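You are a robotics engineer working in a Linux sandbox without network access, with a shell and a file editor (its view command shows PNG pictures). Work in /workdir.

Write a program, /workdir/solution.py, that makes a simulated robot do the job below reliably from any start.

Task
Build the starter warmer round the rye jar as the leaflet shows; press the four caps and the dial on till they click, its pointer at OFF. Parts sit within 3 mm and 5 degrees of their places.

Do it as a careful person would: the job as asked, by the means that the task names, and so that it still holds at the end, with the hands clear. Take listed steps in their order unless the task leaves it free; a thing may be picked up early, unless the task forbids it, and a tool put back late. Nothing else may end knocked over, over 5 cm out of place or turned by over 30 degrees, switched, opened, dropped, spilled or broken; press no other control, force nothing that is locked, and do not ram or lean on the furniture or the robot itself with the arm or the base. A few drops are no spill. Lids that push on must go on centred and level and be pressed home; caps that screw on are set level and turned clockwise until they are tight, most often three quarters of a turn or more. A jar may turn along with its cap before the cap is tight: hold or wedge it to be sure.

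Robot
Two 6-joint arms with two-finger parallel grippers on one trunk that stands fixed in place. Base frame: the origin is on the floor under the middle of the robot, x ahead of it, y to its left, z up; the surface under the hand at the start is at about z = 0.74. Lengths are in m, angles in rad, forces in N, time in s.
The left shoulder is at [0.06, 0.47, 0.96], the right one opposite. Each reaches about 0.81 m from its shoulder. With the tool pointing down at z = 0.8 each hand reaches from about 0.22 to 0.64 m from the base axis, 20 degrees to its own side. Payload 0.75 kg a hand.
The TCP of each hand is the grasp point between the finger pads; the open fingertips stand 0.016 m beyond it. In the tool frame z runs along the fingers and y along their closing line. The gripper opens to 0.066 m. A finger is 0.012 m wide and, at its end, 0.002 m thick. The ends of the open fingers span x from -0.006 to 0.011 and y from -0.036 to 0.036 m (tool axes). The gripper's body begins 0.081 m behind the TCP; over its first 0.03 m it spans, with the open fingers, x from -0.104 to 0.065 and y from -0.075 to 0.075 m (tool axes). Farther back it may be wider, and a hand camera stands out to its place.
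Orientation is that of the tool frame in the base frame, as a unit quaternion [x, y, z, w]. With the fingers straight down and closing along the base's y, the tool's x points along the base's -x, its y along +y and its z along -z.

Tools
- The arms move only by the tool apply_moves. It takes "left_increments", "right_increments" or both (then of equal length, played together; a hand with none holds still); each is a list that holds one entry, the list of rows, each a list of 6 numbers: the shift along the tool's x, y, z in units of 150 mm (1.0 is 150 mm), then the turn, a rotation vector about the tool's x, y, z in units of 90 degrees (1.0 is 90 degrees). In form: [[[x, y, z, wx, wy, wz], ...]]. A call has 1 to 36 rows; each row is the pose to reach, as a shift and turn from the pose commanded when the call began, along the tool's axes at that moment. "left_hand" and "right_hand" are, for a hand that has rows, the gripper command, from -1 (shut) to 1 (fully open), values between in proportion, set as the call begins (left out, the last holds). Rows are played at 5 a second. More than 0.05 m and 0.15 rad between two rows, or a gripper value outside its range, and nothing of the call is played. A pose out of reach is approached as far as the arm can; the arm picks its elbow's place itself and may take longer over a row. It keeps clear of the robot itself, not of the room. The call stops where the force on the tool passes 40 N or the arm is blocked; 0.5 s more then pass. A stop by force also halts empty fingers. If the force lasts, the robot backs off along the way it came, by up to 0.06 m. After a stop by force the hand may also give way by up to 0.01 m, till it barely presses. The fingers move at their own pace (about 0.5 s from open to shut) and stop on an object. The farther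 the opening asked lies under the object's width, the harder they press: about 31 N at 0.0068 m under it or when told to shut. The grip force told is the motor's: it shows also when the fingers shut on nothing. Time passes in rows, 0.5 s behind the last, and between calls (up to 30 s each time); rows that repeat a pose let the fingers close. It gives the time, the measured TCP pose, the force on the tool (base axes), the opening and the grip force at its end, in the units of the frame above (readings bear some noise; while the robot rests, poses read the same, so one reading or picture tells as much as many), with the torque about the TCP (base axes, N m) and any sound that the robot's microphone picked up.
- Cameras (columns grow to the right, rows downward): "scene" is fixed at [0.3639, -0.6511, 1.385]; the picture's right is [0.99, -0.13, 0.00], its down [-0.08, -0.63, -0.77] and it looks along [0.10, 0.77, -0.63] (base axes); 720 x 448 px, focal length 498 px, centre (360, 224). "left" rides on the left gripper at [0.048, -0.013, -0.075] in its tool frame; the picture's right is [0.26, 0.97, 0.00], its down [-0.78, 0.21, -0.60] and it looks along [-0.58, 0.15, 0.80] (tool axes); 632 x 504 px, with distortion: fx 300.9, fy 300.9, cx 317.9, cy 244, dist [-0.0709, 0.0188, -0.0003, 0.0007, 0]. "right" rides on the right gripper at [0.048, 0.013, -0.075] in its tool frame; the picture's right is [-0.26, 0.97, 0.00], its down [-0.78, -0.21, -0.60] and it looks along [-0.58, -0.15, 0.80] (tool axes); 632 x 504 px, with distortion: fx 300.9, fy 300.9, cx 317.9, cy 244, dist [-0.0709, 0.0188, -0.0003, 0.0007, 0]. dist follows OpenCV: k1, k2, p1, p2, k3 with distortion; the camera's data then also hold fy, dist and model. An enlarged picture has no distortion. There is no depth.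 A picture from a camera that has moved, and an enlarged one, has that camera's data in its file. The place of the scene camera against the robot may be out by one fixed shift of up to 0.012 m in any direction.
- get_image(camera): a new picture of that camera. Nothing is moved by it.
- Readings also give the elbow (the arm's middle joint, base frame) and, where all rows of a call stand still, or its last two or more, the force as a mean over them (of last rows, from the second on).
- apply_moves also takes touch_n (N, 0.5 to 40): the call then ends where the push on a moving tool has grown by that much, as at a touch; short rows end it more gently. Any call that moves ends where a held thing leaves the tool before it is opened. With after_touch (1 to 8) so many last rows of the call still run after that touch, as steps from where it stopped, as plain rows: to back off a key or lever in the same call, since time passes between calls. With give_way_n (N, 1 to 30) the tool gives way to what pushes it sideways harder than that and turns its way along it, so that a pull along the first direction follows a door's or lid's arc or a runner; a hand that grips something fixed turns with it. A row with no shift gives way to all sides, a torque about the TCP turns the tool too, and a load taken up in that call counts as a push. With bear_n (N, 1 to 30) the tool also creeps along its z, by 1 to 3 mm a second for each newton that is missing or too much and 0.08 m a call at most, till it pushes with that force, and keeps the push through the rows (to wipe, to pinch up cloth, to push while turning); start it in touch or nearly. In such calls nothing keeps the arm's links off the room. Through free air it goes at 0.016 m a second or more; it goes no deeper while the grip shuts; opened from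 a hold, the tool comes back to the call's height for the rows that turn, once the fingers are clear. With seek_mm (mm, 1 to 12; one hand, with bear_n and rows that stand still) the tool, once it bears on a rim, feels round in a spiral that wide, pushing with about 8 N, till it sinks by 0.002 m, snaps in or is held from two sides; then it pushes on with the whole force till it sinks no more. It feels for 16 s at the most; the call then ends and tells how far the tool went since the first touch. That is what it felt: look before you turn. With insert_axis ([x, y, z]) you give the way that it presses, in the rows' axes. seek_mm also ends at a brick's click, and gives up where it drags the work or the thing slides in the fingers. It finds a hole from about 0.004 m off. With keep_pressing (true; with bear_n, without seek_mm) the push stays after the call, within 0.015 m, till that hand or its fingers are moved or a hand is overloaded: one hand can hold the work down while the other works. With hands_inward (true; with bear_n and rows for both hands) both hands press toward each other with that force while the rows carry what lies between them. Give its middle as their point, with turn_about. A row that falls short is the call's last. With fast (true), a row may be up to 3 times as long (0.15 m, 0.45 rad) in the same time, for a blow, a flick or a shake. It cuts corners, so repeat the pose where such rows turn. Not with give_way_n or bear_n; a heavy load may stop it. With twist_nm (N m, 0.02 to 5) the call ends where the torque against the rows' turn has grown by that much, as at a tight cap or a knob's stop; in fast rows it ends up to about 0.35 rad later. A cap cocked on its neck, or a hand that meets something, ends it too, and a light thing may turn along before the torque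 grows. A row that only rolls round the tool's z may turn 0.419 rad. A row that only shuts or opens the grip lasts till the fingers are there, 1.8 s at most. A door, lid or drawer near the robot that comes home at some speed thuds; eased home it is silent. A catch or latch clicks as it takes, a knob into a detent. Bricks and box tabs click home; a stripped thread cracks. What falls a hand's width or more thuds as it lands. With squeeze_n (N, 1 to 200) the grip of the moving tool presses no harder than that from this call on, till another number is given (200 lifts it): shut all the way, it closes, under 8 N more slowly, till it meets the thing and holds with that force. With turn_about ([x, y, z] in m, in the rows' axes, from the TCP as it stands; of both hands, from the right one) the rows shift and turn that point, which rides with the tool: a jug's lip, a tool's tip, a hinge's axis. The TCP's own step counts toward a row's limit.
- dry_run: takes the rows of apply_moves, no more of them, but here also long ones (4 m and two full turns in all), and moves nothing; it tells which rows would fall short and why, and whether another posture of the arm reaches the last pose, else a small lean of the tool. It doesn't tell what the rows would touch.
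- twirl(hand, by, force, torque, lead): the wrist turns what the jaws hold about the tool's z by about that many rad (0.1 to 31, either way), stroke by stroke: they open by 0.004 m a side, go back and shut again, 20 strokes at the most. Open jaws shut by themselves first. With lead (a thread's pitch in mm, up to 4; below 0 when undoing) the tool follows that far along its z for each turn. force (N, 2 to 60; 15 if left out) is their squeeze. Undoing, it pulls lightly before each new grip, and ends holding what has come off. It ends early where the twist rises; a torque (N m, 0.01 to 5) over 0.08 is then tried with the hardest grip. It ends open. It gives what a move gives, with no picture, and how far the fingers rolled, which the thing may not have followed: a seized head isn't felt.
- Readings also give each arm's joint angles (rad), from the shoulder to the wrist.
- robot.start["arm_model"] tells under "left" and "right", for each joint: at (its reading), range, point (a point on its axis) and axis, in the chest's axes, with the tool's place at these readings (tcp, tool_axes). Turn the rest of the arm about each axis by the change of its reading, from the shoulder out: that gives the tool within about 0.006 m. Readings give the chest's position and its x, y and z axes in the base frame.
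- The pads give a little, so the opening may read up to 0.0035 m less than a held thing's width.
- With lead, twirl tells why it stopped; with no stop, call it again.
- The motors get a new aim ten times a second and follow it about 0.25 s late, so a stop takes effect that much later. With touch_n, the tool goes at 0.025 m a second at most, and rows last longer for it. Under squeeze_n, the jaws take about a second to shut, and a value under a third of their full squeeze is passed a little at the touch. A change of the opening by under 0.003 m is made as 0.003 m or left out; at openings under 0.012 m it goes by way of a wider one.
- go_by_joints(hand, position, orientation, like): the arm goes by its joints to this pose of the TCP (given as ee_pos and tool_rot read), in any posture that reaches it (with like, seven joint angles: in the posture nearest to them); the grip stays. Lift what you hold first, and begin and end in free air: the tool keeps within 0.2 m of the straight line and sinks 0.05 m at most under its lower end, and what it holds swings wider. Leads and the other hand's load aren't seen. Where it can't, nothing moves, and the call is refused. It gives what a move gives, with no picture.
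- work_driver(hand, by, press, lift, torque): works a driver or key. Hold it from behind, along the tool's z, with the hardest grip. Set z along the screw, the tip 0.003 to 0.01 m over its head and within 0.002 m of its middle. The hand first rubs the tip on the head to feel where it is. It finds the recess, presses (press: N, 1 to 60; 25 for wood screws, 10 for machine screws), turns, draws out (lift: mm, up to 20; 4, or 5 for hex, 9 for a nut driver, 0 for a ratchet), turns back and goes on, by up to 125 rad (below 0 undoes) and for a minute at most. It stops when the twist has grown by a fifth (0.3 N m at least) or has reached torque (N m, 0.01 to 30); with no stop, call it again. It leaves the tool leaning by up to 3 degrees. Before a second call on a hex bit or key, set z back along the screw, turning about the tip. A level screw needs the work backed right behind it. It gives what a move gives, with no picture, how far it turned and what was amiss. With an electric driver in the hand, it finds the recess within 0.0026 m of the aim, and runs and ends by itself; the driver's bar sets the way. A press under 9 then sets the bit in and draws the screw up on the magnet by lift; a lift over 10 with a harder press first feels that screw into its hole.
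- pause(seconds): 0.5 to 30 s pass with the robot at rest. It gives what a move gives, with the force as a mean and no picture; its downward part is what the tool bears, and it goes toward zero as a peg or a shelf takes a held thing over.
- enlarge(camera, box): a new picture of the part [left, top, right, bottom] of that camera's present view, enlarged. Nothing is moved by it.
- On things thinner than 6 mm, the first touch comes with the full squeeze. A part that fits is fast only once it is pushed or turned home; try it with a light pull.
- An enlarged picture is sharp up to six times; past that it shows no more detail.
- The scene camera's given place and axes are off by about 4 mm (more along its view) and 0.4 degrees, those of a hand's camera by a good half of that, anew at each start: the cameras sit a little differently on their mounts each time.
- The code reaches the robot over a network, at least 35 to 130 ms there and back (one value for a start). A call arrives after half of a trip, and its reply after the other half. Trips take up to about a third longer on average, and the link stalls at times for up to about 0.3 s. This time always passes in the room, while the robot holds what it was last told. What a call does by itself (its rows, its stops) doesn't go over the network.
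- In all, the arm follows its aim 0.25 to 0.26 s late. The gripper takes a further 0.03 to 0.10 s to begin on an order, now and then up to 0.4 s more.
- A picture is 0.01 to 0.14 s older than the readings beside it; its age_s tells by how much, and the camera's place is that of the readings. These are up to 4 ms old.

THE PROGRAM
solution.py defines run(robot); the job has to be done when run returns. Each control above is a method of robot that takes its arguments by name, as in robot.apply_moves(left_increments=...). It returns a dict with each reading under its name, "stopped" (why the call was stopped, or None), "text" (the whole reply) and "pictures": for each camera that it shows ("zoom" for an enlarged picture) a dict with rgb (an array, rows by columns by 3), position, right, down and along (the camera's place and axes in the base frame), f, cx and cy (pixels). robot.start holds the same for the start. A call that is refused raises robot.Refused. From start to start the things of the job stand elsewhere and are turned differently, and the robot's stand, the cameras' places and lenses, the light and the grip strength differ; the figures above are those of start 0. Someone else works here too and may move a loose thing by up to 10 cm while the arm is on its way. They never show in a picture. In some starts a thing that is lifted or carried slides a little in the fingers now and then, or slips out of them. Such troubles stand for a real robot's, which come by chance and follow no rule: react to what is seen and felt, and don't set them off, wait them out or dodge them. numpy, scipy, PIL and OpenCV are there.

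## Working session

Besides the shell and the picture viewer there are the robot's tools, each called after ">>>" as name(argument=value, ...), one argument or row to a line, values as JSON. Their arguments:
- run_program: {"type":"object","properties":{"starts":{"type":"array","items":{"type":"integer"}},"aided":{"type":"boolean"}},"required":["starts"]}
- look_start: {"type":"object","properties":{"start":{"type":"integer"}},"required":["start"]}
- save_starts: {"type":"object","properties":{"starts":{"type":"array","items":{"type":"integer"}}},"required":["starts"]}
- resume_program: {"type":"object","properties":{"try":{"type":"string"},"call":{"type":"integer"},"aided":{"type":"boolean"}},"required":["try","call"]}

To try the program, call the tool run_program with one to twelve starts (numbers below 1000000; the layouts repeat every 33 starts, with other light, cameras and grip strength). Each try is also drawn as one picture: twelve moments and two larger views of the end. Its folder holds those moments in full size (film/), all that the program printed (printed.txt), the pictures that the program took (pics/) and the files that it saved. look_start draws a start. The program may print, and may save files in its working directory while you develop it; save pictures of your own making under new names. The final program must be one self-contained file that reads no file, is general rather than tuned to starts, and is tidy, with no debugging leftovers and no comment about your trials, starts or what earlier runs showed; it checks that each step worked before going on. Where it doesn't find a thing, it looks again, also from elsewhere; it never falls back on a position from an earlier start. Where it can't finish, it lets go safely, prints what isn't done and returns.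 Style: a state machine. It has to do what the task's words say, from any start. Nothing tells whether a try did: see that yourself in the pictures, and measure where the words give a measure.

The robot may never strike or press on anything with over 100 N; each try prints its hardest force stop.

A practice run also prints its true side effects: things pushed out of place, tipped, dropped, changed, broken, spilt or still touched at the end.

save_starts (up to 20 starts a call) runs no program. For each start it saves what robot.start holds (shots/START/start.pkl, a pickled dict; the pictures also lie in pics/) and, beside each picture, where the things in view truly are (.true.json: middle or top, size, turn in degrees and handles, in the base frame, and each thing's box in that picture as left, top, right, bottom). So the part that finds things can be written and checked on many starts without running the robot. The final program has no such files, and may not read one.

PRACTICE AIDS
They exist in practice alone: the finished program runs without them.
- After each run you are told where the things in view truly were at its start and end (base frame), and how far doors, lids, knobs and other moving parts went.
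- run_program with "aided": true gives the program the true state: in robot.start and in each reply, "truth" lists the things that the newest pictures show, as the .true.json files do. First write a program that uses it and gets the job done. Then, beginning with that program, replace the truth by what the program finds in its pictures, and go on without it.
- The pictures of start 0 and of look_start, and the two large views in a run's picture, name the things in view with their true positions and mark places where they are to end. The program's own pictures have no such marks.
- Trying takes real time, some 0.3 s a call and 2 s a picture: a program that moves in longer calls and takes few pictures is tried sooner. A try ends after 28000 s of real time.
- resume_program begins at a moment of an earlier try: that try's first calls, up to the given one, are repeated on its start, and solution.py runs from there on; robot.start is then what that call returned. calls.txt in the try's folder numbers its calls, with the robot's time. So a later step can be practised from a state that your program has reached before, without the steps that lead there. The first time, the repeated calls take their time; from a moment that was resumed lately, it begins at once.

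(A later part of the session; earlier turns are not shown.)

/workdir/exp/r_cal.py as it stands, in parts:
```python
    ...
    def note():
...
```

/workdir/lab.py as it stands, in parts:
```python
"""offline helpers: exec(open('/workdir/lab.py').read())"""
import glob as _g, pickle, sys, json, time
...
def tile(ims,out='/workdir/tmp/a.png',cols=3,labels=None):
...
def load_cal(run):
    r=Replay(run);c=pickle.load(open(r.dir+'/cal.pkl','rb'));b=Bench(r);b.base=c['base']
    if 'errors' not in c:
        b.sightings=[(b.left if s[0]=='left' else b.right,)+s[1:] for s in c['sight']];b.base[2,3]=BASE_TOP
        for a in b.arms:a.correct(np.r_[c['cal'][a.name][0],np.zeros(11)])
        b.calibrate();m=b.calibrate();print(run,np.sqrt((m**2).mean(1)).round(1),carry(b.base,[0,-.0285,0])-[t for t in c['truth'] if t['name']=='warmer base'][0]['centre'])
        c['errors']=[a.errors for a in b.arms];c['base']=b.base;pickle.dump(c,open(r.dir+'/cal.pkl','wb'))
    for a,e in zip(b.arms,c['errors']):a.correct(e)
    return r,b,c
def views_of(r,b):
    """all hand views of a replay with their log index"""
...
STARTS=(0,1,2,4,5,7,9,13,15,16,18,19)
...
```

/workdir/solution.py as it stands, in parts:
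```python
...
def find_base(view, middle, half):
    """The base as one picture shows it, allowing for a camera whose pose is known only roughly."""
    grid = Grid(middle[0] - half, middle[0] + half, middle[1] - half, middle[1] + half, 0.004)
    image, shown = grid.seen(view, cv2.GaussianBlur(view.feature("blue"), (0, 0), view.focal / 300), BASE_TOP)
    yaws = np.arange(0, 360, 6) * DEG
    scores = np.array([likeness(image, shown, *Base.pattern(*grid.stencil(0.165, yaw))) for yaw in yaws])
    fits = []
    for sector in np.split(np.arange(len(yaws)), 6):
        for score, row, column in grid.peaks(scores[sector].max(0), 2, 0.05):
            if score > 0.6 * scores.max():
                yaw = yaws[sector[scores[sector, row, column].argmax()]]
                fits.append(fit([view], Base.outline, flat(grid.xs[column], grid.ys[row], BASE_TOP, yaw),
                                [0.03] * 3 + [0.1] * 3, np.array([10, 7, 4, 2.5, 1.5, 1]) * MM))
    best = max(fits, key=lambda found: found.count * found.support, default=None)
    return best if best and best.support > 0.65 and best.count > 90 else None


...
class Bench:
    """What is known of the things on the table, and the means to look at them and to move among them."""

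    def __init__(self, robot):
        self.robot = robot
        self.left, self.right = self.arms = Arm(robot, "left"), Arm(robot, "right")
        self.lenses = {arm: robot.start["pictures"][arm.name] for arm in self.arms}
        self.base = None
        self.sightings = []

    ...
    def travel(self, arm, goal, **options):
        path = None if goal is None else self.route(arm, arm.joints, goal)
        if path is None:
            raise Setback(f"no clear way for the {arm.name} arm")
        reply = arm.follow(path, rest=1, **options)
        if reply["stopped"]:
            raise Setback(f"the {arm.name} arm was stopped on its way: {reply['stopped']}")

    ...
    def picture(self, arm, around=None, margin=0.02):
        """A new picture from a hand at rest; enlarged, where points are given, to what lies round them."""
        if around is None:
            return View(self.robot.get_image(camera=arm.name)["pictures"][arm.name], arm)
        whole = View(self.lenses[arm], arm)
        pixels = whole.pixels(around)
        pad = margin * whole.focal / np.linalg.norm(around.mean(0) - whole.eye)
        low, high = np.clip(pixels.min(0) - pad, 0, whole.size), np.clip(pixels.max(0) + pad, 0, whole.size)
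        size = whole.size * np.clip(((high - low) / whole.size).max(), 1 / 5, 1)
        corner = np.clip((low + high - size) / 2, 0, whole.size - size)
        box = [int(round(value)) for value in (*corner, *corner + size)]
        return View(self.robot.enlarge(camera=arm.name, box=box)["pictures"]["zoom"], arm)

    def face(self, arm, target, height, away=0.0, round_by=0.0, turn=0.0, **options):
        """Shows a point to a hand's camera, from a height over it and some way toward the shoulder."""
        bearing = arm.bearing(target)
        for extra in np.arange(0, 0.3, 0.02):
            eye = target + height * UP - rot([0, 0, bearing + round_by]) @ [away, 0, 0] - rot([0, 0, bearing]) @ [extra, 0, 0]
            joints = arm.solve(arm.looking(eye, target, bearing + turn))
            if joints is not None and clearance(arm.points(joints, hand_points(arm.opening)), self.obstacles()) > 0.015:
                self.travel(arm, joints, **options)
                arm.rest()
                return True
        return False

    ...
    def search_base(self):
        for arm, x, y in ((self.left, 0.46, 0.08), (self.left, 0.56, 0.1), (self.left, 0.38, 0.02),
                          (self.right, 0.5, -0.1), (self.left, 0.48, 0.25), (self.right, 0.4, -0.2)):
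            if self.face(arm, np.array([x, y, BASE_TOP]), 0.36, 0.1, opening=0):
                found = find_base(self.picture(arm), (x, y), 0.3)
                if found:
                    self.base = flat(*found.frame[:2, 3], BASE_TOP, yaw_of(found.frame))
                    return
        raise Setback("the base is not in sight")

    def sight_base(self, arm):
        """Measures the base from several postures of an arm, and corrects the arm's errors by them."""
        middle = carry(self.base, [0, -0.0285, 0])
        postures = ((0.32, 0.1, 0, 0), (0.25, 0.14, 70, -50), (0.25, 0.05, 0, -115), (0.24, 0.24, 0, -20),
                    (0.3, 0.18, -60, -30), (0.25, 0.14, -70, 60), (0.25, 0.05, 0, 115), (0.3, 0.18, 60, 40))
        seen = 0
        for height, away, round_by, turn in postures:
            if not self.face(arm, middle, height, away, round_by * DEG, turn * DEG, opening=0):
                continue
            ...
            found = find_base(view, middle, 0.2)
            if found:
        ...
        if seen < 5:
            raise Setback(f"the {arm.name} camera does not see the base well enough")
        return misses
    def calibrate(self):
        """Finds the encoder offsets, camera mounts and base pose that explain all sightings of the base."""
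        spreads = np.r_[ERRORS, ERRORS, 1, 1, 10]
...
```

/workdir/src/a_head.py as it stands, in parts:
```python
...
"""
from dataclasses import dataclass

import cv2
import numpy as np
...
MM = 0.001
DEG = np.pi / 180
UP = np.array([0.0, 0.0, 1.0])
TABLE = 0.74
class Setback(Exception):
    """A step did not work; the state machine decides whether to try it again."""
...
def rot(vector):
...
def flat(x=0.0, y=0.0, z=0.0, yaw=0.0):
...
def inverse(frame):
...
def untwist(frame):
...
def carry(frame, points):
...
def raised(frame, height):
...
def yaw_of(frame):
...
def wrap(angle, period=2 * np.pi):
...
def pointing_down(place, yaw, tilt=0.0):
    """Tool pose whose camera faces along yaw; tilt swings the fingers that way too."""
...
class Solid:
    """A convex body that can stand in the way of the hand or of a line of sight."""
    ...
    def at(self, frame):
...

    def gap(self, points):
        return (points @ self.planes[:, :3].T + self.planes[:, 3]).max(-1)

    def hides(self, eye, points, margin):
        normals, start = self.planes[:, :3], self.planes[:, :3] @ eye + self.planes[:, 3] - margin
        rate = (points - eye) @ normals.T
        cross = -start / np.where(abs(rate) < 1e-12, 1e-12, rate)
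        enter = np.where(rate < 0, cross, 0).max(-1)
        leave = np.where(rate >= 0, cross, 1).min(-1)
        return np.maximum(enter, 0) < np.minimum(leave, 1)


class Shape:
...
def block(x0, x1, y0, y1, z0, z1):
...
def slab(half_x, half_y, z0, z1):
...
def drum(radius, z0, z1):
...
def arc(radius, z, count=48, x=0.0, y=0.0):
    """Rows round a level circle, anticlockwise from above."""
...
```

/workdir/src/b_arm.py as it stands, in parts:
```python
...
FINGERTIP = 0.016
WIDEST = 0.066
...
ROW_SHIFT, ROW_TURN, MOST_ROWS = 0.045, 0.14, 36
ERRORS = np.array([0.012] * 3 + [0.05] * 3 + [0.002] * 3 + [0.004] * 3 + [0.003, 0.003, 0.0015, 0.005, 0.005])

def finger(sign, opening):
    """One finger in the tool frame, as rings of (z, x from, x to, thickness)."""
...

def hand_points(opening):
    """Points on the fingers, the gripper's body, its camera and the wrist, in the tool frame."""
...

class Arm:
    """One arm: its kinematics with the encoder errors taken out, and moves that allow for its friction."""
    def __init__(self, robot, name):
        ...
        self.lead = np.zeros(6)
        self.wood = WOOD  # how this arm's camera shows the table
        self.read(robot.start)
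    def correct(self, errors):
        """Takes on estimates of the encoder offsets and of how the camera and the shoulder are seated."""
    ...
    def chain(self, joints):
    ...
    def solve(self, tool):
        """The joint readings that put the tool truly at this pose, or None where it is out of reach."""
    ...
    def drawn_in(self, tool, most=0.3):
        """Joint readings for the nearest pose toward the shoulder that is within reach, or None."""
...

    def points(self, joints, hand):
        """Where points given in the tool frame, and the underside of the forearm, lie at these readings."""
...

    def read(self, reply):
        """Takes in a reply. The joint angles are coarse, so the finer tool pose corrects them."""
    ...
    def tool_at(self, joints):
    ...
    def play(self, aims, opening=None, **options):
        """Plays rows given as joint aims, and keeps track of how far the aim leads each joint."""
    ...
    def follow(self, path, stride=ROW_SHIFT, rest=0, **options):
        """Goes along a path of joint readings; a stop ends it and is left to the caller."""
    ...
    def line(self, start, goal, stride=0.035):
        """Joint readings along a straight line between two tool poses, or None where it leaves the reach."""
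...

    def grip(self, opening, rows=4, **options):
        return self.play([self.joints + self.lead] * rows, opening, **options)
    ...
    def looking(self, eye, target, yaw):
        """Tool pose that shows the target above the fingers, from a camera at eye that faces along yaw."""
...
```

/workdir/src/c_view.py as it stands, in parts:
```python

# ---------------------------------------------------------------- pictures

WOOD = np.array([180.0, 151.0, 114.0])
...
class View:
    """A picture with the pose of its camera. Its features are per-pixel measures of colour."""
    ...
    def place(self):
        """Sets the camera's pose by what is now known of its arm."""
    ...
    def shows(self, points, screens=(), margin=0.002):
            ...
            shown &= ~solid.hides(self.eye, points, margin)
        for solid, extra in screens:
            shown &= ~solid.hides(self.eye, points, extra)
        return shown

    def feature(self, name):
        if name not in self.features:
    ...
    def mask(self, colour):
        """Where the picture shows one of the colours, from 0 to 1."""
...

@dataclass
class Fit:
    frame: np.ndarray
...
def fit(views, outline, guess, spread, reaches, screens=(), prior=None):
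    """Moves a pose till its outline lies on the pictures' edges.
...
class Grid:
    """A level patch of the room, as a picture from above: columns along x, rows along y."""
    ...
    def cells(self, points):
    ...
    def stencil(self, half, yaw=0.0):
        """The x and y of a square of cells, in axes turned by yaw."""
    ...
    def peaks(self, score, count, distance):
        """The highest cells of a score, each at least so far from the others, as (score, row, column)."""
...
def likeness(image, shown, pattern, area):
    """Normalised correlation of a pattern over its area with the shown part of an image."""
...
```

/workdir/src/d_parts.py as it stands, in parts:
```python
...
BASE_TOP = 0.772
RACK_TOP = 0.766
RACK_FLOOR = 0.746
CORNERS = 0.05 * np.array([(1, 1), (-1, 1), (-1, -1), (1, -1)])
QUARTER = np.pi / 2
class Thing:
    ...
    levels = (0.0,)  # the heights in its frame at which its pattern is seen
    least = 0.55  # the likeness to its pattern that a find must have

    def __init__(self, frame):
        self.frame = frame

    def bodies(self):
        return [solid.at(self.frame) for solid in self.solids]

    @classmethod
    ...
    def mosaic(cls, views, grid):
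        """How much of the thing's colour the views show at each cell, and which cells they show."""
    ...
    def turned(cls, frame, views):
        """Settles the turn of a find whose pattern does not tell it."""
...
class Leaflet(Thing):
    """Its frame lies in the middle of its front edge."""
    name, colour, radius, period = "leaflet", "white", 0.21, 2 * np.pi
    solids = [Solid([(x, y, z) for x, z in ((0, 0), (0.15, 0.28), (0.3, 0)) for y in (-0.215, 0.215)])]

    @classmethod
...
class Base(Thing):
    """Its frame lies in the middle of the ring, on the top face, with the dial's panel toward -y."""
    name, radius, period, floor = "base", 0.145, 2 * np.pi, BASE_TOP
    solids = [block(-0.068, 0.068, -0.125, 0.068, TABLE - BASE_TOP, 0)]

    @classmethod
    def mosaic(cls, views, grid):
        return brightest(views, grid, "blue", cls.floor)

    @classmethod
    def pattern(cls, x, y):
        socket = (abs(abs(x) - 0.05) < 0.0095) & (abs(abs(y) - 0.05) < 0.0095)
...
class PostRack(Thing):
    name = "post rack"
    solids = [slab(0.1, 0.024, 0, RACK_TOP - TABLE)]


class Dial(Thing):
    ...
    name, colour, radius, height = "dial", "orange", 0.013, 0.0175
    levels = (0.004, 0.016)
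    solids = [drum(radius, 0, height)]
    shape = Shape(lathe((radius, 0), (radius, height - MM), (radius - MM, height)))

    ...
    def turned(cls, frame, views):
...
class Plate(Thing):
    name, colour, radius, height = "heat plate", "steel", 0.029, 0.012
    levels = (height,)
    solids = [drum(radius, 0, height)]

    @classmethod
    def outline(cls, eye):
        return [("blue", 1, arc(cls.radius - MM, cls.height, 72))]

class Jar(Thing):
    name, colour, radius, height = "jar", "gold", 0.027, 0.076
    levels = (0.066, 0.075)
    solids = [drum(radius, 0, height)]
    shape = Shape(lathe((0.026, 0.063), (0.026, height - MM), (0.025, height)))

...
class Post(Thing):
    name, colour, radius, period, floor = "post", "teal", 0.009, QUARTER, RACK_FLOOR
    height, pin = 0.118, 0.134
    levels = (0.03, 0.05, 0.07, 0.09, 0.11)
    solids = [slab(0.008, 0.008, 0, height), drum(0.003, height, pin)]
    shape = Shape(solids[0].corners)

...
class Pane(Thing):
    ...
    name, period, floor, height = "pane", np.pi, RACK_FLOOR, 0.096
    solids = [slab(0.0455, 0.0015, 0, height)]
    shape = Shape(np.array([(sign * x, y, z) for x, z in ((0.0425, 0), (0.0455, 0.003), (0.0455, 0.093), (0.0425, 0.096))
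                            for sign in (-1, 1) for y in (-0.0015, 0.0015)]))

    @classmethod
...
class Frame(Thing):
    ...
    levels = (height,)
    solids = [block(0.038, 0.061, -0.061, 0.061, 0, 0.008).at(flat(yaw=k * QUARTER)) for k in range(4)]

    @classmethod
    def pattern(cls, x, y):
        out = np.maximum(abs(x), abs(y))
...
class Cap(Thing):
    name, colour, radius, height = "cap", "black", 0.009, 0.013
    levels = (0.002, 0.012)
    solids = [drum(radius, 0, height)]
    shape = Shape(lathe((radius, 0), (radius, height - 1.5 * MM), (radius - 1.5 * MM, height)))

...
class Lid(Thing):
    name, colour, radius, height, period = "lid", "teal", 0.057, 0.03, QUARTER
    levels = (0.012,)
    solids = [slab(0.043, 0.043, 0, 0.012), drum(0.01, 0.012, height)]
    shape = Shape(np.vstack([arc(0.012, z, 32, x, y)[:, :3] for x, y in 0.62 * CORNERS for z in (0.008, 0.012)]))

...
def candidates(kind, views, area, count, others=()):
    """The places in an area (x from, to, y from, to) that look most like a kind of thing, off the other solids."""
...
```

View /workdir/tmp/a.png

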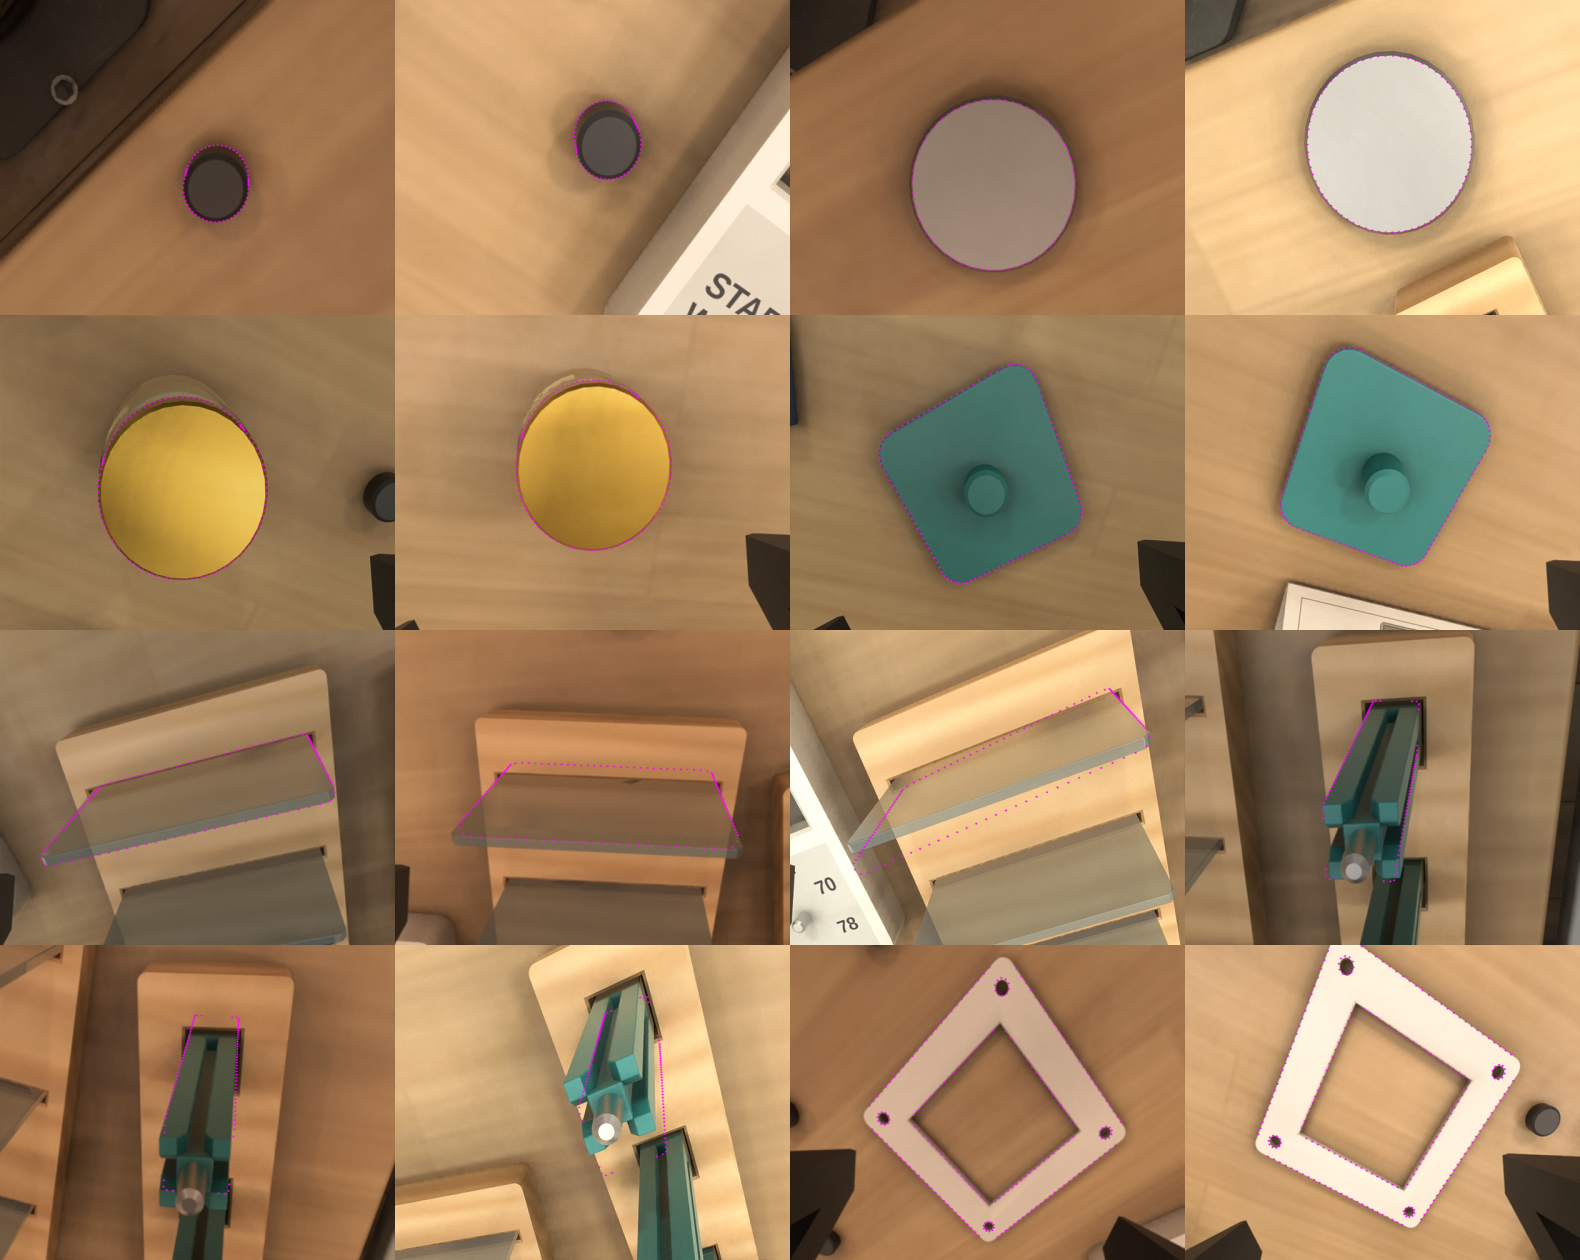

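```bash
cd /workdir && python3 - <<'E'
s=open('src/b_arm.py').read()
a=s.index('def hand_points');b=s.index('class Arm:')
s=s[:a]+'''@lru_cache(maxsize=None)
def hand_balls(opening):
    """The fingers, the gripper's body, its camera and the wrist as balls (x, y, z, radius) in the tool frame."""
    fingers = []
    for sign in (-1, 1):
        rings = finger(sign, opening).reshape(-1, 4, 3)
        rings = np.concatenate([rings, (rings[:, :2] + rings[:, 2:]) / 2], 1)
        fingers += [near + share * (far - near) for near, far in zip(rings, rings[1:]) for share in np.arange(5) / 5]
    body = [(x, y, -0.089) for x in np.linspace(-0.04, 0.04, 7) for y in np.linspace(-0.069, 0.069, 11)]
    bracket = [(x, y, -0.095) for x in np.linspace(-0.098, -0.055, 4) for y in np.linspace(-0.026, 0.026, 5)]
    camera = [(x, y, z) for x, z in ((0.042, -0.074), (0.059, -0.084), (0.059, -0.1), (0.059, -0.116))
              for y in np.linspace(-0.026, 0.026, 5)]
    wrist = [(x, y, z) for z in np.linspace(-0.125, -0.225, 6) for x in (-0.025, 0.025) for y in (-0.025, 0.025)]
    return np.vstack([balls(np.vstack(fingers), 0), balls(body + bracket + camera, 0.008), balls(wrist, 0.022)])


def balls(centres, radius):
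    return np.c_[centres, np.full(len(centres), radius)]


'''+s[b:]
a=s.index('    def points(self, joints, hand)');b=s.index('    def read(self')
s=s[:a]+'''    def bulk(self, joints, hand):
        """Where the hand's balls, and those of the forearm, lie at these readings."""
        frames, tool = self.chain(joints + self.offsets)
        forearm = np.linspace(frames[2, :3, 3], frames[3, :3, 3], 12)
        return np.vstack([balls(carry(self.root @ tool, hand[:, :3]), hand[:, 3]), balls(carry(self.root, forearm), 0.04)])

'''+s[b:]
a=s.index('    def grip(self')
s=s[:a]+'''    def settle(self, goal, point, within):
        """Brings a point of the tool over its goal, with each joint's slack taken up for the way down."""
        target, lower = self.solve(goal), self.solve(raised(goal, -0.004))
        if target is None or lower is None:
            raise Setback(f"the {self.name} arm cannot reach {goal[:3, 3].round(3)}")
        way = np.where(lower - target > -0.0005, 1, -1)
        edge, width = np.where(way > 0, self.band[1], self.band[0]), self.band[1] - self.band[0]
        for _ in range(6):
            aim = target + edge
            back = way * (width + np.maximum(way * (self.joints - target), 0) + BACK_OFF)
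            self.play([aim - share * back for share in (1, 1, 0.3, 0.1, 0, 0)])
            self.lead = edge
            miss = carry(self.tool, point) - carry(goal, point)
            self.robot.note("settle", miss * 1e3)
            if np.hypot(*miss[:2]) < within and abs(miss[2]) < 0.002:
                break

'''+s[a:]
s=s.replace("ERRORS = ","BACK_OFF = np.array([3, 8, 3, 3, 3, 3]) / 1000\nERRORS = ")
open('src/b_arm.py','w').write(s)
s=open('src/a_head.py').read()
s=s.replace("from dataclasses import dataclass\n","from dataclasses import dataclass\nfrom functools import lru_cache\n")
s=s.replace('''    def gap(self, points):
        return (points @ self.planes[:, :3].T + self.planes[:, 3]).max(-1)
''','''    def gap(self, points):
        """How far each point lies outside, at the least."""
        return (points @ self.planes[:, :3].T + self.planes[:, 3]).max(-1)

    def skin(self, spacing=0.008):
        """Points over its surface."""
        triangles = self.corners[ConvexHull(self.corners).simplices]
        count = int(np.linalg.norm(np.ptp(self.corners, axis=0)) / spacing) + 1
        shares = np.array([(a, b, count - a - b) for a in range(count + 1) for b in range(count + 1 - a)]) / count
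        points = (shares @ triangles).reshape(-1, 3)
        return np.vstack([self.corners, points[np.unique((points / spacing).round(), axis=0, return_index=True)[1]]])
''')
open('src/a_head.py','w').write(s)

s=open('src/c_view.py').read()
s=s.replace('''@dataclass
class Fit''','''def joined(*pieces):
    """One outline from pairs of an outline and the pose at which it stands."""
    def outline(eye):
        return [(name, sign, np.c_[carry(frame, rows[:, :3]), rows[:, 3:] @ frame[:3, :3].T])
                for piece, frame in pieces for name, sign, rows in piece(carry(inverse(frame), eye))]
    return outline


@dataclass
class Fit''')
s=s.replace('''        for solid, extra in screens:
            shown &= ~solid.hides(self.eye, points, extra)
''','''        for solid in screens:
            shown &= ~solid.hides(self.eye, points, 0.001)
''')
s=s.replace('''    def feature(self, name):''','''    def shade(self, solids, margin):
        """The part of the picture that some solids cover, widened by so many pixels."""
        image = np.zeros(self.rgb.shape[:2], "u1")
        for solid in solids:
            ahead = solid.corners[(solid.corners - self.eye) @ self.frame[:3, 2] > 0.02]
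            if len(ahead):
                cv2.fillConvexPoly(image, cv2.convexHull(self.pixels(ahead).astype("i4")), 1)
        return cv2.dilate(image, np.ones((2 * margin + 1, 2 * margin + 1), "u1"))

    def feature(self, name):''')
open('src/c_view.py','w').write(s)

s=open('src/d_parts.py').read()
s=s.replace('''    least = 0.55  # the likeness to its pattern that a find must have

    def __init__(self, frame):
        self.frame = frame

    def bodies(self):
        return [solid.at(self.frame) for solid in self.solids]
''','''    least = 0.75  # the likeness to its pattern that a find must have
    grips = ((0.0, 0.0, np.arange(0, 360, 15) * DEG),)  # where it may be held, and which ways the hand may face
    lowest = 0.0025  # how far down the fingertips go on it
    bite = 0.004  # how far behind the fingertips it lies
    spare = 0.016  # how much wider than its width the fingers open
    steepest = 45 * DEG  # how far the hand that holds it may tilt

    def __init__(self, frame):
        self.frame = frame

    def bodies(self):
        return [solid.at(self.frame) for solid in self.solids]

    @classmethod
    def opening(cls):
        return min(cls.width + cls.spare, WIDEST)

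    @classmethod
    @lru_cache(maxsize=None)
    def skin(cls):
        return np.vstack([solid.skin() for solid in cls.solids])

    @classmethod
    def holds(cls, tilt):
        """The poses, in its own frame, at which a hand with this tilt can hold it."""
        for x, y, facings in cls.grips:
            for facing in facings:
                hold = pointing_down((0, 0, 0), facing, tilt)
                pad = carry(hold, [0.0005, 0, FINGERTIP - cls.bite])
                hold[:3, 3] = x - pad[0], y - pad[1], cls.lowest + FINGERTIP * np.cos(tilt) + 0.0065 * abs(np.sin(tilt))
                yield hold
''')
s=s.replace('''"leaflet", "white", 0.21, 2 * np.pi
''','''"leaflet", "white", 0.21, 2 * np.pi
    least = 0.5
''')
s=s.replace('''TABLE - BASE_TOP, 0)]

''','''TABLE - BASE_TOP, 0)]
    least = 0.4
    # It is held by the outer wall of a socket.
    grips = ([(0.063 * np.sign(x), y, (QUARTER, -QUARTER)) for x, y in CORNERS]
             + [(x, 0.063, (0, np.pi)) for x in (-0.05, 0.05)])
    width, spare, lowest, bite, height, steepest = 0.01, 0.011, -0.006, 0.006, 0.0, 35 * DEG

''')
s=s.replace('''    name = "post rack"
    solids = [slab(0.1, 0.024, 0, RACK_TOP - TABLE)]
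''','''    """It is known by the posts that stand in it."""
    name, colour, radius, period, least = "post rack", "teal", 0.085, np.pi, 0.4
    levels = (0.035, 0.055, 0.075, 0.095, 0.115)
    solids = [slab(0.024, 0.1, 0, RACK_TOP - TABLE)]
    slots = 0.05 * (np.arange(4) - 1.5)

    @classmethod
    def yaws(cls):
        return np.arange(0, 180, 2) * DEG

    @classmethod
    def pattern(cls, x, y):
        post = (abs(x) < 0.009) & (abs(y[..., None] - cls.slots).min(-1) < 0.009)
        return 1.0 * post, 1.0 * (abs(x) < 0.022) * (abs(y) < 0.1)

    @classmethod
    def outline(cls, eye):
        return joined(*[(Post.outline, flat(0, y, RACK_FLOOR - TABLE)) for y in cls.slots])(eye)
''')
s=s.replace('''    levels = (0.004, 0.016)
''','''    levels = (0.004, 0.016)
    least, width, lowest, bite = 0.6, 0.026, 0.004, 0.006
''')
s=s.replace('''"heat plate", "steel", 0.029, 0.012
    levels = (height,)
''','''"heat plate", "steel", 0.029, 0.012
    levels = (height,)
    least, width, lowest, bite = 0.8, 0.058, 0.0045, 0.003
''').replace("arc(cls.radius - MM, cls.height, 72)","arc(0.02755, cls.height, 72)")
s=s.replace('''    levels = (0.066, 0.075)
''','''    levels = (0.066, 0.075)
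    least, width, lowest, bite = 0.6, 0.054, 0.054, 0.012
''')
s=s.replace('''    height, pin = 0.118, 0.134
    levels = (0.03, 0.05, 0.07, 0.09, 0.11)
    solids = [slab(0.008, 0.008, 0, height), drum(0.003, height, pin)]
''','''    shoulder, height = 0.118, 0.134
    levels = (0.03, 0.05, 0.07, 0.09, 0.11)
    solids = [slab(0.008, 0.008, 0, shoulder), drum(0.003, shoulder, height)]
    grips = ((0.0, 0.0, np.arange(4) * QUARTER),)
    least, width, spare, lowest, bite, steepest = 0.4, 0.016, 0.012, 0.075, FINGERTIP, 25 * DEG
''')
s=s.replace('''    solids = [slab(0.0455, 0.0015, 0, height)]
''','''    solids = [slab(0.0455, 0.0015, 0, height)]
    grips = ((0.0, 0.0, (0, np.pi)),)
    width, spare, lowest, bite, steepest = 0.003, 0.011, 0.062, FINGERTIP, 25 * DEG
''')
s=s.replace('''.at(flat(yaw=k * QUARTER)) for k in range(4)]
''','''.at(flat(yaw=k * QUARTER)) for k in range(4)]
    grips = [(0.0495 * np.cos(a), 0.0495 * np.sin(a), (a + QUARTER, a - QUARTER)) for a in np.arange(4) * QUARTER]
    width, lowest, bite, steepest = 0.023, 0.0015, 0.003, 25 * DEG
''')
s=s.replace('''    levels = (0.002, 0.012)
''','''    levels = (0.002, 0.012)
    width = 0.018
''')
s=s.replace('''    levels = (0.012,)
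    solids = [slab(0.043''','''    levels = (0.012,)
    width, lowest, bite = 0.02, 0.014, 0.007
    solids = [slab(0.043''')
open('src/d_parts.py','w').write(s)
E
cat > src/e_bench.py <<'E'


# ---------------------------------------------------------------- the bench

WORKSPACE = (0.2, 0.84, -0.54, 0.56)
TABLE_TOP = block(0, 1.2, -1, 1, 0.6, TABLE)
NEIGHBOURS = [block(0.2, 1, 0.54, 1, TABLE, 0.86), block(0.7, 1, -1, -0.36, TABLE, 1.0)]
UNSURVEYED = [block(0.2, 0.75, -0.6, 0.6, TABLE, 0.885),
              Solid([(x, y, z) for x, z in ((0.62, TABLE), (0.78, 1.04), (1.0, TABLE)) for y in (-1, 1)])]
SURVEY_SPOTS = {"left": ((0.33, 0.05), (0.55, 0.05), (0.66, 0.15), (0.6, 0.33), (0.35, 0.33)),
                "right": ((0.33, -0.02), (0.55, -0.02), (0.62, -0.25), (0.38, -0.25))}
COARSE = np.array([8, 5, 3, 2, 1.2, 0.8]) * MM
FINE = np.array([3, 2, 1.2, 0.8, 0.5]) * MM


def clearance(bulk, solids, enough=0.03):
    """The least room between some balls and some solids, told up to what is enough."""
    least = enough
    for solid in solids:
        low, high = solid.corners.min(0) - enough, solid.corners.max(0) + enough
        near = bulk[((bulk[:, :3] + bulk[:, 3:] > low) & (bulk[:, :3] - bulk[:, 3:] < high)).all(1)]
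        if len(near):
            least = min(least, (solid.gap(near[:, :3]) - near[:, 3]).min())
    return least


class Clutter:
    """All that is neither bare table nor a known thing, taken to stand some centimetres high."""
    top = TABLE + 0.05

    def __init__(self, views, solids):
        self.grid = grid = Grid(*WORKSPACE, 0.004)
        bare, covered, open_to_view = (np.zeros((len(grid.ys), len(grid.xs)), bool) for _ in range(3))
        for view in views:
            wood, shown = grid.seen(view, view.mask("wood"), TABLE)
            hidden = grid.seen(view, view.shade(solids, 6), TABLE)[0] > 0
            bare |= shown & ~hidden & (wood > 0.5)
            covered |= shown & hidden
            open_to_view |= shown & ~hidden
        taken = (~bare & (open_to_view | ~covered)).astype("u1")
        taken = cv2.morphologyEx(taken, cv2.MORPH_OPEN, np.ones((4, 4), "u1"))
        taken[[0, -1]] = taken[:, [0, -1]] = 1
        self.distance = (cv2.distanceTransform(1 - taken, cv2.DIST_L2, 5) - cv2.distanceTransform(taken, cv2.DIST_L2, 5)) * grid.cell
        self.corners = np.array([(WORKSPACE[0], WORKSPACE[2], TABLE), (WORKSPACE[1], WORKSPACE[3], self.top)])

    def gap(self, points):
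        column, row = np.clip(self.grid.cells(points), 0, np.array(self.distance.shape[::-1]) - 1).T
        return np.maximum(self.distance[row, column], points[:, 2] - self.top)


class Bench:
    """What is known of the things on the table, and the means to look at them and to move among them."""

    def __init__(self, robot):
        self.robot = robot
        self.left, self.right = self.arms = Arm(robot, "left"), Arm(robot, "right")
        self.lenses = {arm: robot.start["pictures"][arm.name] for arm in self.arms}
        self.base, self.clutter = None, None
        self.things, self.sightings, self.parked = [], [], set()

    def all(self, kind):
        return [thing for thing in self.things if isinstance(thing, kind)]

    def bodies(self, *without):
        return [solid for thing in self.things if thing not in without for solid in thing.bodies()]

    def obstacles(self, *without):
        return [TABLE_TOP] + NEIGHBOURS + ([self.clutter] if self.clutter else UNSURVEYED) + self.bodies(*without)

    # ---- moving

    def route(self, arm, goal, hand, solids):
        """The lowest way up, across and down to a set of joint readings that keeps clear, or None."""
        def room(path):
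            return clearance(np.vstack([arm.bulk(joints, hand) for joints in path]), solids)

        def rise(joints, height):
            tool = arm.tool_at(joints)
            count = int(np.ceil(max(height - tool[2, 3], 0) / 0.03))
            return [joints] + [arm.drawn_in(raised(tool, (height - tool[2, 3]) * (k + 1) / count)) for k in range(count)]

        ends = min(room([arm.joints]), room([goal]))
        best = None
        for height in np.arange(min(arm.tool[2, 3], arm.tool_at(goal)[2, 3]), 1.14, 0.025):
            up, down = rise(arm.joints, height), rise(goal, height)[::-1]
            if any(joints is None for joints in up + down):
                break
            across = list(np.linspace(up[-1], down[0], int(abs(down[0] - up[-1]).max() / 0.04) + 2))
            free = min(room(across) - 0.01, room(up + down))
            if best is None or free > best[0] + 0.001:
                best = free, up[1:] + up[-1:] * (len(up) > 1) + across[-1:] * (1 + (len(down) > 1)) + down[1:]
            if free > min(0.015, ends - 0.001) and room(across) > 0.02:
                break
        return best[1] if best and best[0] > min(0, ends - 0.011) else None

    def travel(self, arm, goal, opening=None):
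        """Takes an arm, with what it holds, to a set of joint readings; the other arm gets out of the way first."""
        other = self.left if arm is self.right else self.right
        if other not in self.parked and self.base:
            self.park(other)
        self.go(arm, goal, opening)

    def go(self, arm, goal, opening=None):
        hand = hand_balls(round(max(arm.opening, opening or 0), 3))
        if arm.load:
            hand = np.vstack([hand, balls(carry(inverse(arm.hold), arm.load.skin()), 0)])
        path = None if goal is None else self.route(arm, goal, hand, self.obstacles(arm.load))
        if path is None:
            raise Setback(f"there is no clear way for the {arm.name} arm")
        self.parked.discard(arm)
        reply = arm.follow(path, rest=2, opening=opening)
        if reply["stopped"]:
            raise Setback(f"the {arm.name} arm was stopped on its way: {reply['stopped']}")

    def park(self, arm):
        self.go(arm, arm.solve(pointing_down((0.33, 0.45 * arm.side, 1.06), 0)))
        self.parked.add(arm)

    # ---- looking

    def picture(self, arm, around=None, margin=0.02):
        """A new picture from a hand at rest; enlarged, where points are given, to what lies round them."""
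        if around is None:
            return View(self.robot.get_image(camera=arm.name)["pictures"][arm.name], arm)
        whole = View(self.lenses[arm], arm)
        pixels = whole.pixels(around)
        pad = margin * whole.focal / np.linalg.norm(around.mean(0) - whole.eye)
        low, high = np.clip(pixels.min(0) - pad, 0, whole.size), np.clip(pixels.max(0) + pad, 0, whole.size)
        size = whole.size * np.clip(((high - low) / whole.size).max(), 1 / 5, 1)
        corner = np.clip((low + high - size) / 2, 0, whole.size - size)
        box = [int(round(value)) for value in (*corner, *corner + size)]
        return View(self.robot.enlarge(camera=arm.name, box=box)["pictures"]["zoom"], arm)

    def face(self, arm, target, height, away=0.0, round_by=0.0, turn=0.0, opening=WIDEST):
        """Shows a point to a hand's camera, from a height over it and some way toward the shoulder."""
        bearing = arm.bearing(target)
        for extra in np.arange(0, 0.3, 0.02):
            eye = target + height * UP - rot([0, 0, bearing + round_by]) @ [away, 0, 0] - rot([0, 0, bearing]) @ [extra, 0, 0]
            joints = arm.solve(arm.looking(eye, target, bearing + turn))
            if joints is not None and clearance(arm.bulk(joints, hand_balls(WIDEST)), self.obstacles()) > 0.015:
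                self.travel(arm, joints, opening)
                return True
        return False

    def screens(self, thing):
        """The solids that can hide a part of a thing."""
        foot = thing.frame[2, 3]
        return [solid for other in self.things if other is not thing and not isinstance(other, Pane)
                for solid in other.bodies() if solid.corners[:, 2].max() > foot + 0.005]

    # ---- calibration

    def glimpse_base(self, view, middle, half):
        """The base as one picture shows it, allowing for a camera whose pose is known only roughly."""
        grid = Grid(middle[0] - half, middle[0] + half, middle[1] - half, middle[1] + half, 0.004)
        image, shown = Base.mosaic([view], grid)
        yaws = Base.yaws()
        scores = np.array([likeness(image, shown, *Base.pattern(*grid.stencil(0.165, yaw))) for yaw in yaws])
        fits = []
        for sector in np.split(np.arange(len(yaws)), 6):
            for score, row, column in grid.peaks(scores[sector].max(0), 2, 0.05):
                if score > 0.6 * scores.max():
                    yaw = yaws[sector[scores[sector, row, column].argmax()]]
                    fits.append(fit([view], Base.outline, flat(grid.xs[column], grid.ys[row], BASE_TOP, yaw),
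                                    [0.03] * 3 + [0.1] * 3, np.array([10, 7, 4, 2.5, 1.5, 1]) * MM))
        best = max(fits, key=lambda found: found.count * found.support, default=None)
        return best if best and best.support > 0.65 and best.count > 90 else None

    def search_base(self):
        for arm, x, y in ((self.left, 0.46, 0.08), (self.left, 0.56, 0.1), (self.left, 0.38, 0.02),
                          (self.right, 0.5, -0.1), (self.left, 0.48, 0.25), (self.right, 0.4, -0.2)):
            other = self.left if arm is self.right else self.right
            if other not in self.parked:
                self.park(other)
            if self.face(arm, np.array([x, y, BASE_TOP]), 0.36, 0.1, opening=0):
                found = self.glimpse_base(self.picture(arm), (x, y), 0.3)
                if found:
                    self.base = Base(flat(*found.frame[:2, 3], BASE_TOP, yaw_of(found.frame)))
                    return
        raise Setback("the base is not in sight")

    def sight_base(self, arm):
        """Measures the base from several postures of an arm, and corrects the arm's errors by them."""
        middle = carry(self.base.frame, [0, -0.0285, 0])
        postures = ((0.32, 0.1, 0, 0), (0.25, 0.14, 70, -50), (0.25, 0.05, 0, -115), (0.24, 0.24, 0, -20),
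                    (0.3, 0.18, -60, -30), (0.25, 0.14, -70, 60), (0.25, 0.05, 0, 115), (0.3, 0.18, 60, 40))
        seen = 0
        for height, away, round_by, turn in postures:
            if not self.face(arm, middle, height, away, round_by * DEG, turn * DEG, opening=0):
                continue
            view = self.picture(arm, self.base.bodies()[0].corners, 0.015 if seen > 2 else 0.04)
            found = self.glimpse_base(view, middle, 0.2)
            if found:
                seen += 1
                spread = np.linalg.inv(found.information) + np.diag([0.2 * MM] * 3 + [0.0007] * 3) ** 2
                self.sightings.append((arm, view.joints, inverse(view.frame) @ found.frame,
                                       np.linalg.cholesky(np.linalg.inv(spread)).T))
                misses = self.calibrate()
        if seen < 5:
            raise Setback(f"the {arm.name} camera does not see the base well enough")
        return misses

    def calibrate(self):
        """Finds the encoder offsets, camera mounts and base pose that explain all sightings of the base."""
        spreads = np.r_[ERRORS, ERRORS, 1, 1, 10]
        first = self.base.frame

        def misses(values):
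            for arm, errors in zip(self.arms, (values * spreads)[:-3].reshape(2, -1)):
                arm.correct(errors)
            self.base.frame = first @ flat(*values[-3:-1], 0, values[-1] * spreads[-1])
            return np.array([weight @ untwist(inverse(arm.tool_at(joints) @ arm.mount @ seen) @ self.base.frame)
                             for arm, joints, seen, weight in self.sightings])

        values = np.r_[self.left.errors, self.right.errors, 0, 0, 0] / spreads
        values = least_squares(lambda values: np.r_[misses(values).ravel(), values], values, x_scale="jac",
                               loss="soft_l1", f_scale=2, max_nfev=12).x
        return misses(values)

    # ---- finding things

    def overview(self, arm, spots):
        """Pictures from high above some places on the table."""
        return [self.picture(arm) for x, y in spots
                if self.face(arm, np.array([x, y, TABLE]), 0.38, 0.08, 0, -arm.bearing((x, y)))]

    def learn_wood(self, arm, views):
        grid = Grid(0.3, 0.64, -0.3, 0.33, 0.005)
        seen = [grid.seen(view, view.rgb.astype("f4"), TABLE) for view in views]
        arm.wood = np.median(np.vstack([image[shown] for image, shown in seen]), 0)

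    def find(self, kind, views, area, count, others):
        """Up to so many things of a kind in an area, apart from some other solids."""
        things = []
        for _, frame in candidates(kind, views, area, count, others):
            frame = kind.turned(frame, views)
            spread = [0.004, 0.004, 1e-5, 1e-5, 1e-5, 0.05]
            things.append(kind(fit(views, kind.outline, frame, spread, COARSE[1:4], self.screens(kind(frame))).frame))
        return things

    def take_stock(self, views):
        """Finds all things in the pictures; returns the names of those that are missing."""
        self.things, missing = [self.base], []
        for view in views:
            view.place()
        for kind, count in ((Leaflet, 1), (Lid, 1), (Frame, 1), (Jar, 1), (PostRack, 1), (PaneRack, 1), (Plate, 1),
                            (Dial, 1), (Cap, 4)):
            found = self.find(kind, views, WORKSPACE, count, self.bodies())
            self.things += found
            missing += [kind.name] * (count - len(found))
        for rack_kind, kind in ((PostRack, Post), (PaneRack, Pane)):
            for rack in self.all(rack_kind):
                self.things += [kind(rack.frame @ flat(0, y, RACK_FLOOR - TABLE)) for y in rack.slots]
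        if not missing:
            self.clutter = Clutter(views, self.bodies())
        return missing
E
python3 - <<'E'
s=open('/workdir/src/b_arm.py').read()
s=s.replace("        self.wood = WOOD","        self.load, self.hold = None, None  # what it holds, and the tool's pose in that thing's frame\n        self.wood = WOOD")
open('/workdir/src/b_arm.py','w').write(s)
s=open('/workdir/lab.py').read()
s=s.replace("b.base=c['base']\n","b.base=Base(c['base'])\n")
open('/workdir/lab.py','w').write(s)
E
cat > exp/t_stock.py <<'E'
exec(open('/workdir/lab.py').read())
ims=[]
for n in STARTS:
    r,b,c=load_cal(f'009_start{n}');V=[v for v in views_of(r,b) if c['tags'].get(v.index)=='survey']
    for a in b.arms:b.learn_wood(a,[v for v in V if v.arm is a])
    t0=time.time();m=b.take_stock(V);out=f'{n} {m} %.1fs'%(time.time()-t0)
    for kind,name in((Post,'corner post'),(Pane,'warmer pane'),(Cap,'post cap'),(Lid,'warmer lid')):
        T=[t for t in c['truth'] if t['name']==name];P=b.all(kind)
        E=np.array([min([np.r_[(p.frame[:2,3]-t['centre'][:2])*1e3,wrap(yaw_of(p.frame)-t['yaw']*DEG,kind.period or 1e-9)/DEG] for p in P],key=lambda e:np.hypot(*e[:2])) for t in T])
        out+=f' {kind.name} {E.mean(0).round(0)}'
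    print(out)
    g=Grid(.18,.84,-.54,.56,.0018);S=0;W=0
    for v in V:
        im,sh=g.seen(v,v.rgb.astype('f4'),.745);P=g.points(.745);w=sh*(((v.eye[2]-.745)/np.linalg.norm(P-v.eye,axis=2))**40+1e-12);S=S+im*w[...,None];W=W+w
    M=(S/(W[...,None]+1e-20)).astype('u1')
    if b.clutter: M[(b.clutter.gap(g.points(.74).reshape(-1,3))<0).reshape(M.shape[:2]),1]//=2
    for s in b.bodies(): cv2.polylines(M,[cv2.convexHull(g.cells(s.corners).astype('i4'))],True,(0,0,255))
    d=b.all(Dial)[0];cv2.line(M,*[tuple(int(x) for x in u) for u in g.cells(carry(d.frame,[[.013,0,0],[.03,0,0]]))],(0,0,255))
    ims.append(M.transpose(1,0,2)[::-1,::-1])
tile(ims,cols=3,labels=STARTS)
E
python3 exp/t_stock.py
```

```text
0 [] 17.2s post [ 1. -5. -1.] pane [-0. -5. -0.] cap [-1. -3.  0.] lid [-4. -5. -1.]
1 [] 16.9s post [ 2. -4.  1.] pane [-0. -3.  0.] cap [-0. -3. -0.] lid [-3. -3.  0.]
2 [] 14.5s post [-3.  2.  0.] pane [-3.  2. -0.] cap [-0.  1.  0.] lid [-0.  3.  0.]
4 [] 14.7s post [-4.  1.  1.] pane [-4.  3.  0.] cap [-2.  2.  0.] lid [-3.  3.  0.]
5 [] 15.5s post [ 1. -4.  1.] pane [ 0. -2. -0.] cap [-2. -0. -0.] lid [-6. -4. -0.]
7 [] 14.5s post [5. 3. 0.] pane [ 5.  2. -0.] cap [6. 1. 0.] lid [ 3.  1. -0.]
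9 [] 13.5s post [-1.  1. -0.] pane [0. 1. 0.] cap [ 3. -0.  0.] lid [1. 1. 1.]
13 [] 13.4s post [ 5. -4. -1.] pane [ 4. -3. -0.] cap [ 3. -1. -0.] lid [ 1. -2.  0.]
15 [] 13.7s post [-0. -5.  0.] pane [-0. -4. -0.] cap [ 0. -4.  0.] lid [-3. -4.  0.]
16 [] 14.6s post [-3.  1. -1.] pane [-4. -0.  0.] cap [-3. -0. -0.] lid [-4.  1.  1.]
18 [] 15.0s post [ 2. -2. -1.] pane [ 0. -2. -1.] cap [ 0. -1.  0.] lid [-2. -1. -0.]
19 [] 14.6s post [-8. -1. -1.] pane [-8. -1.  0.] cap [-8. -1.  0.] lid [-10.  -1.  -1.]
```

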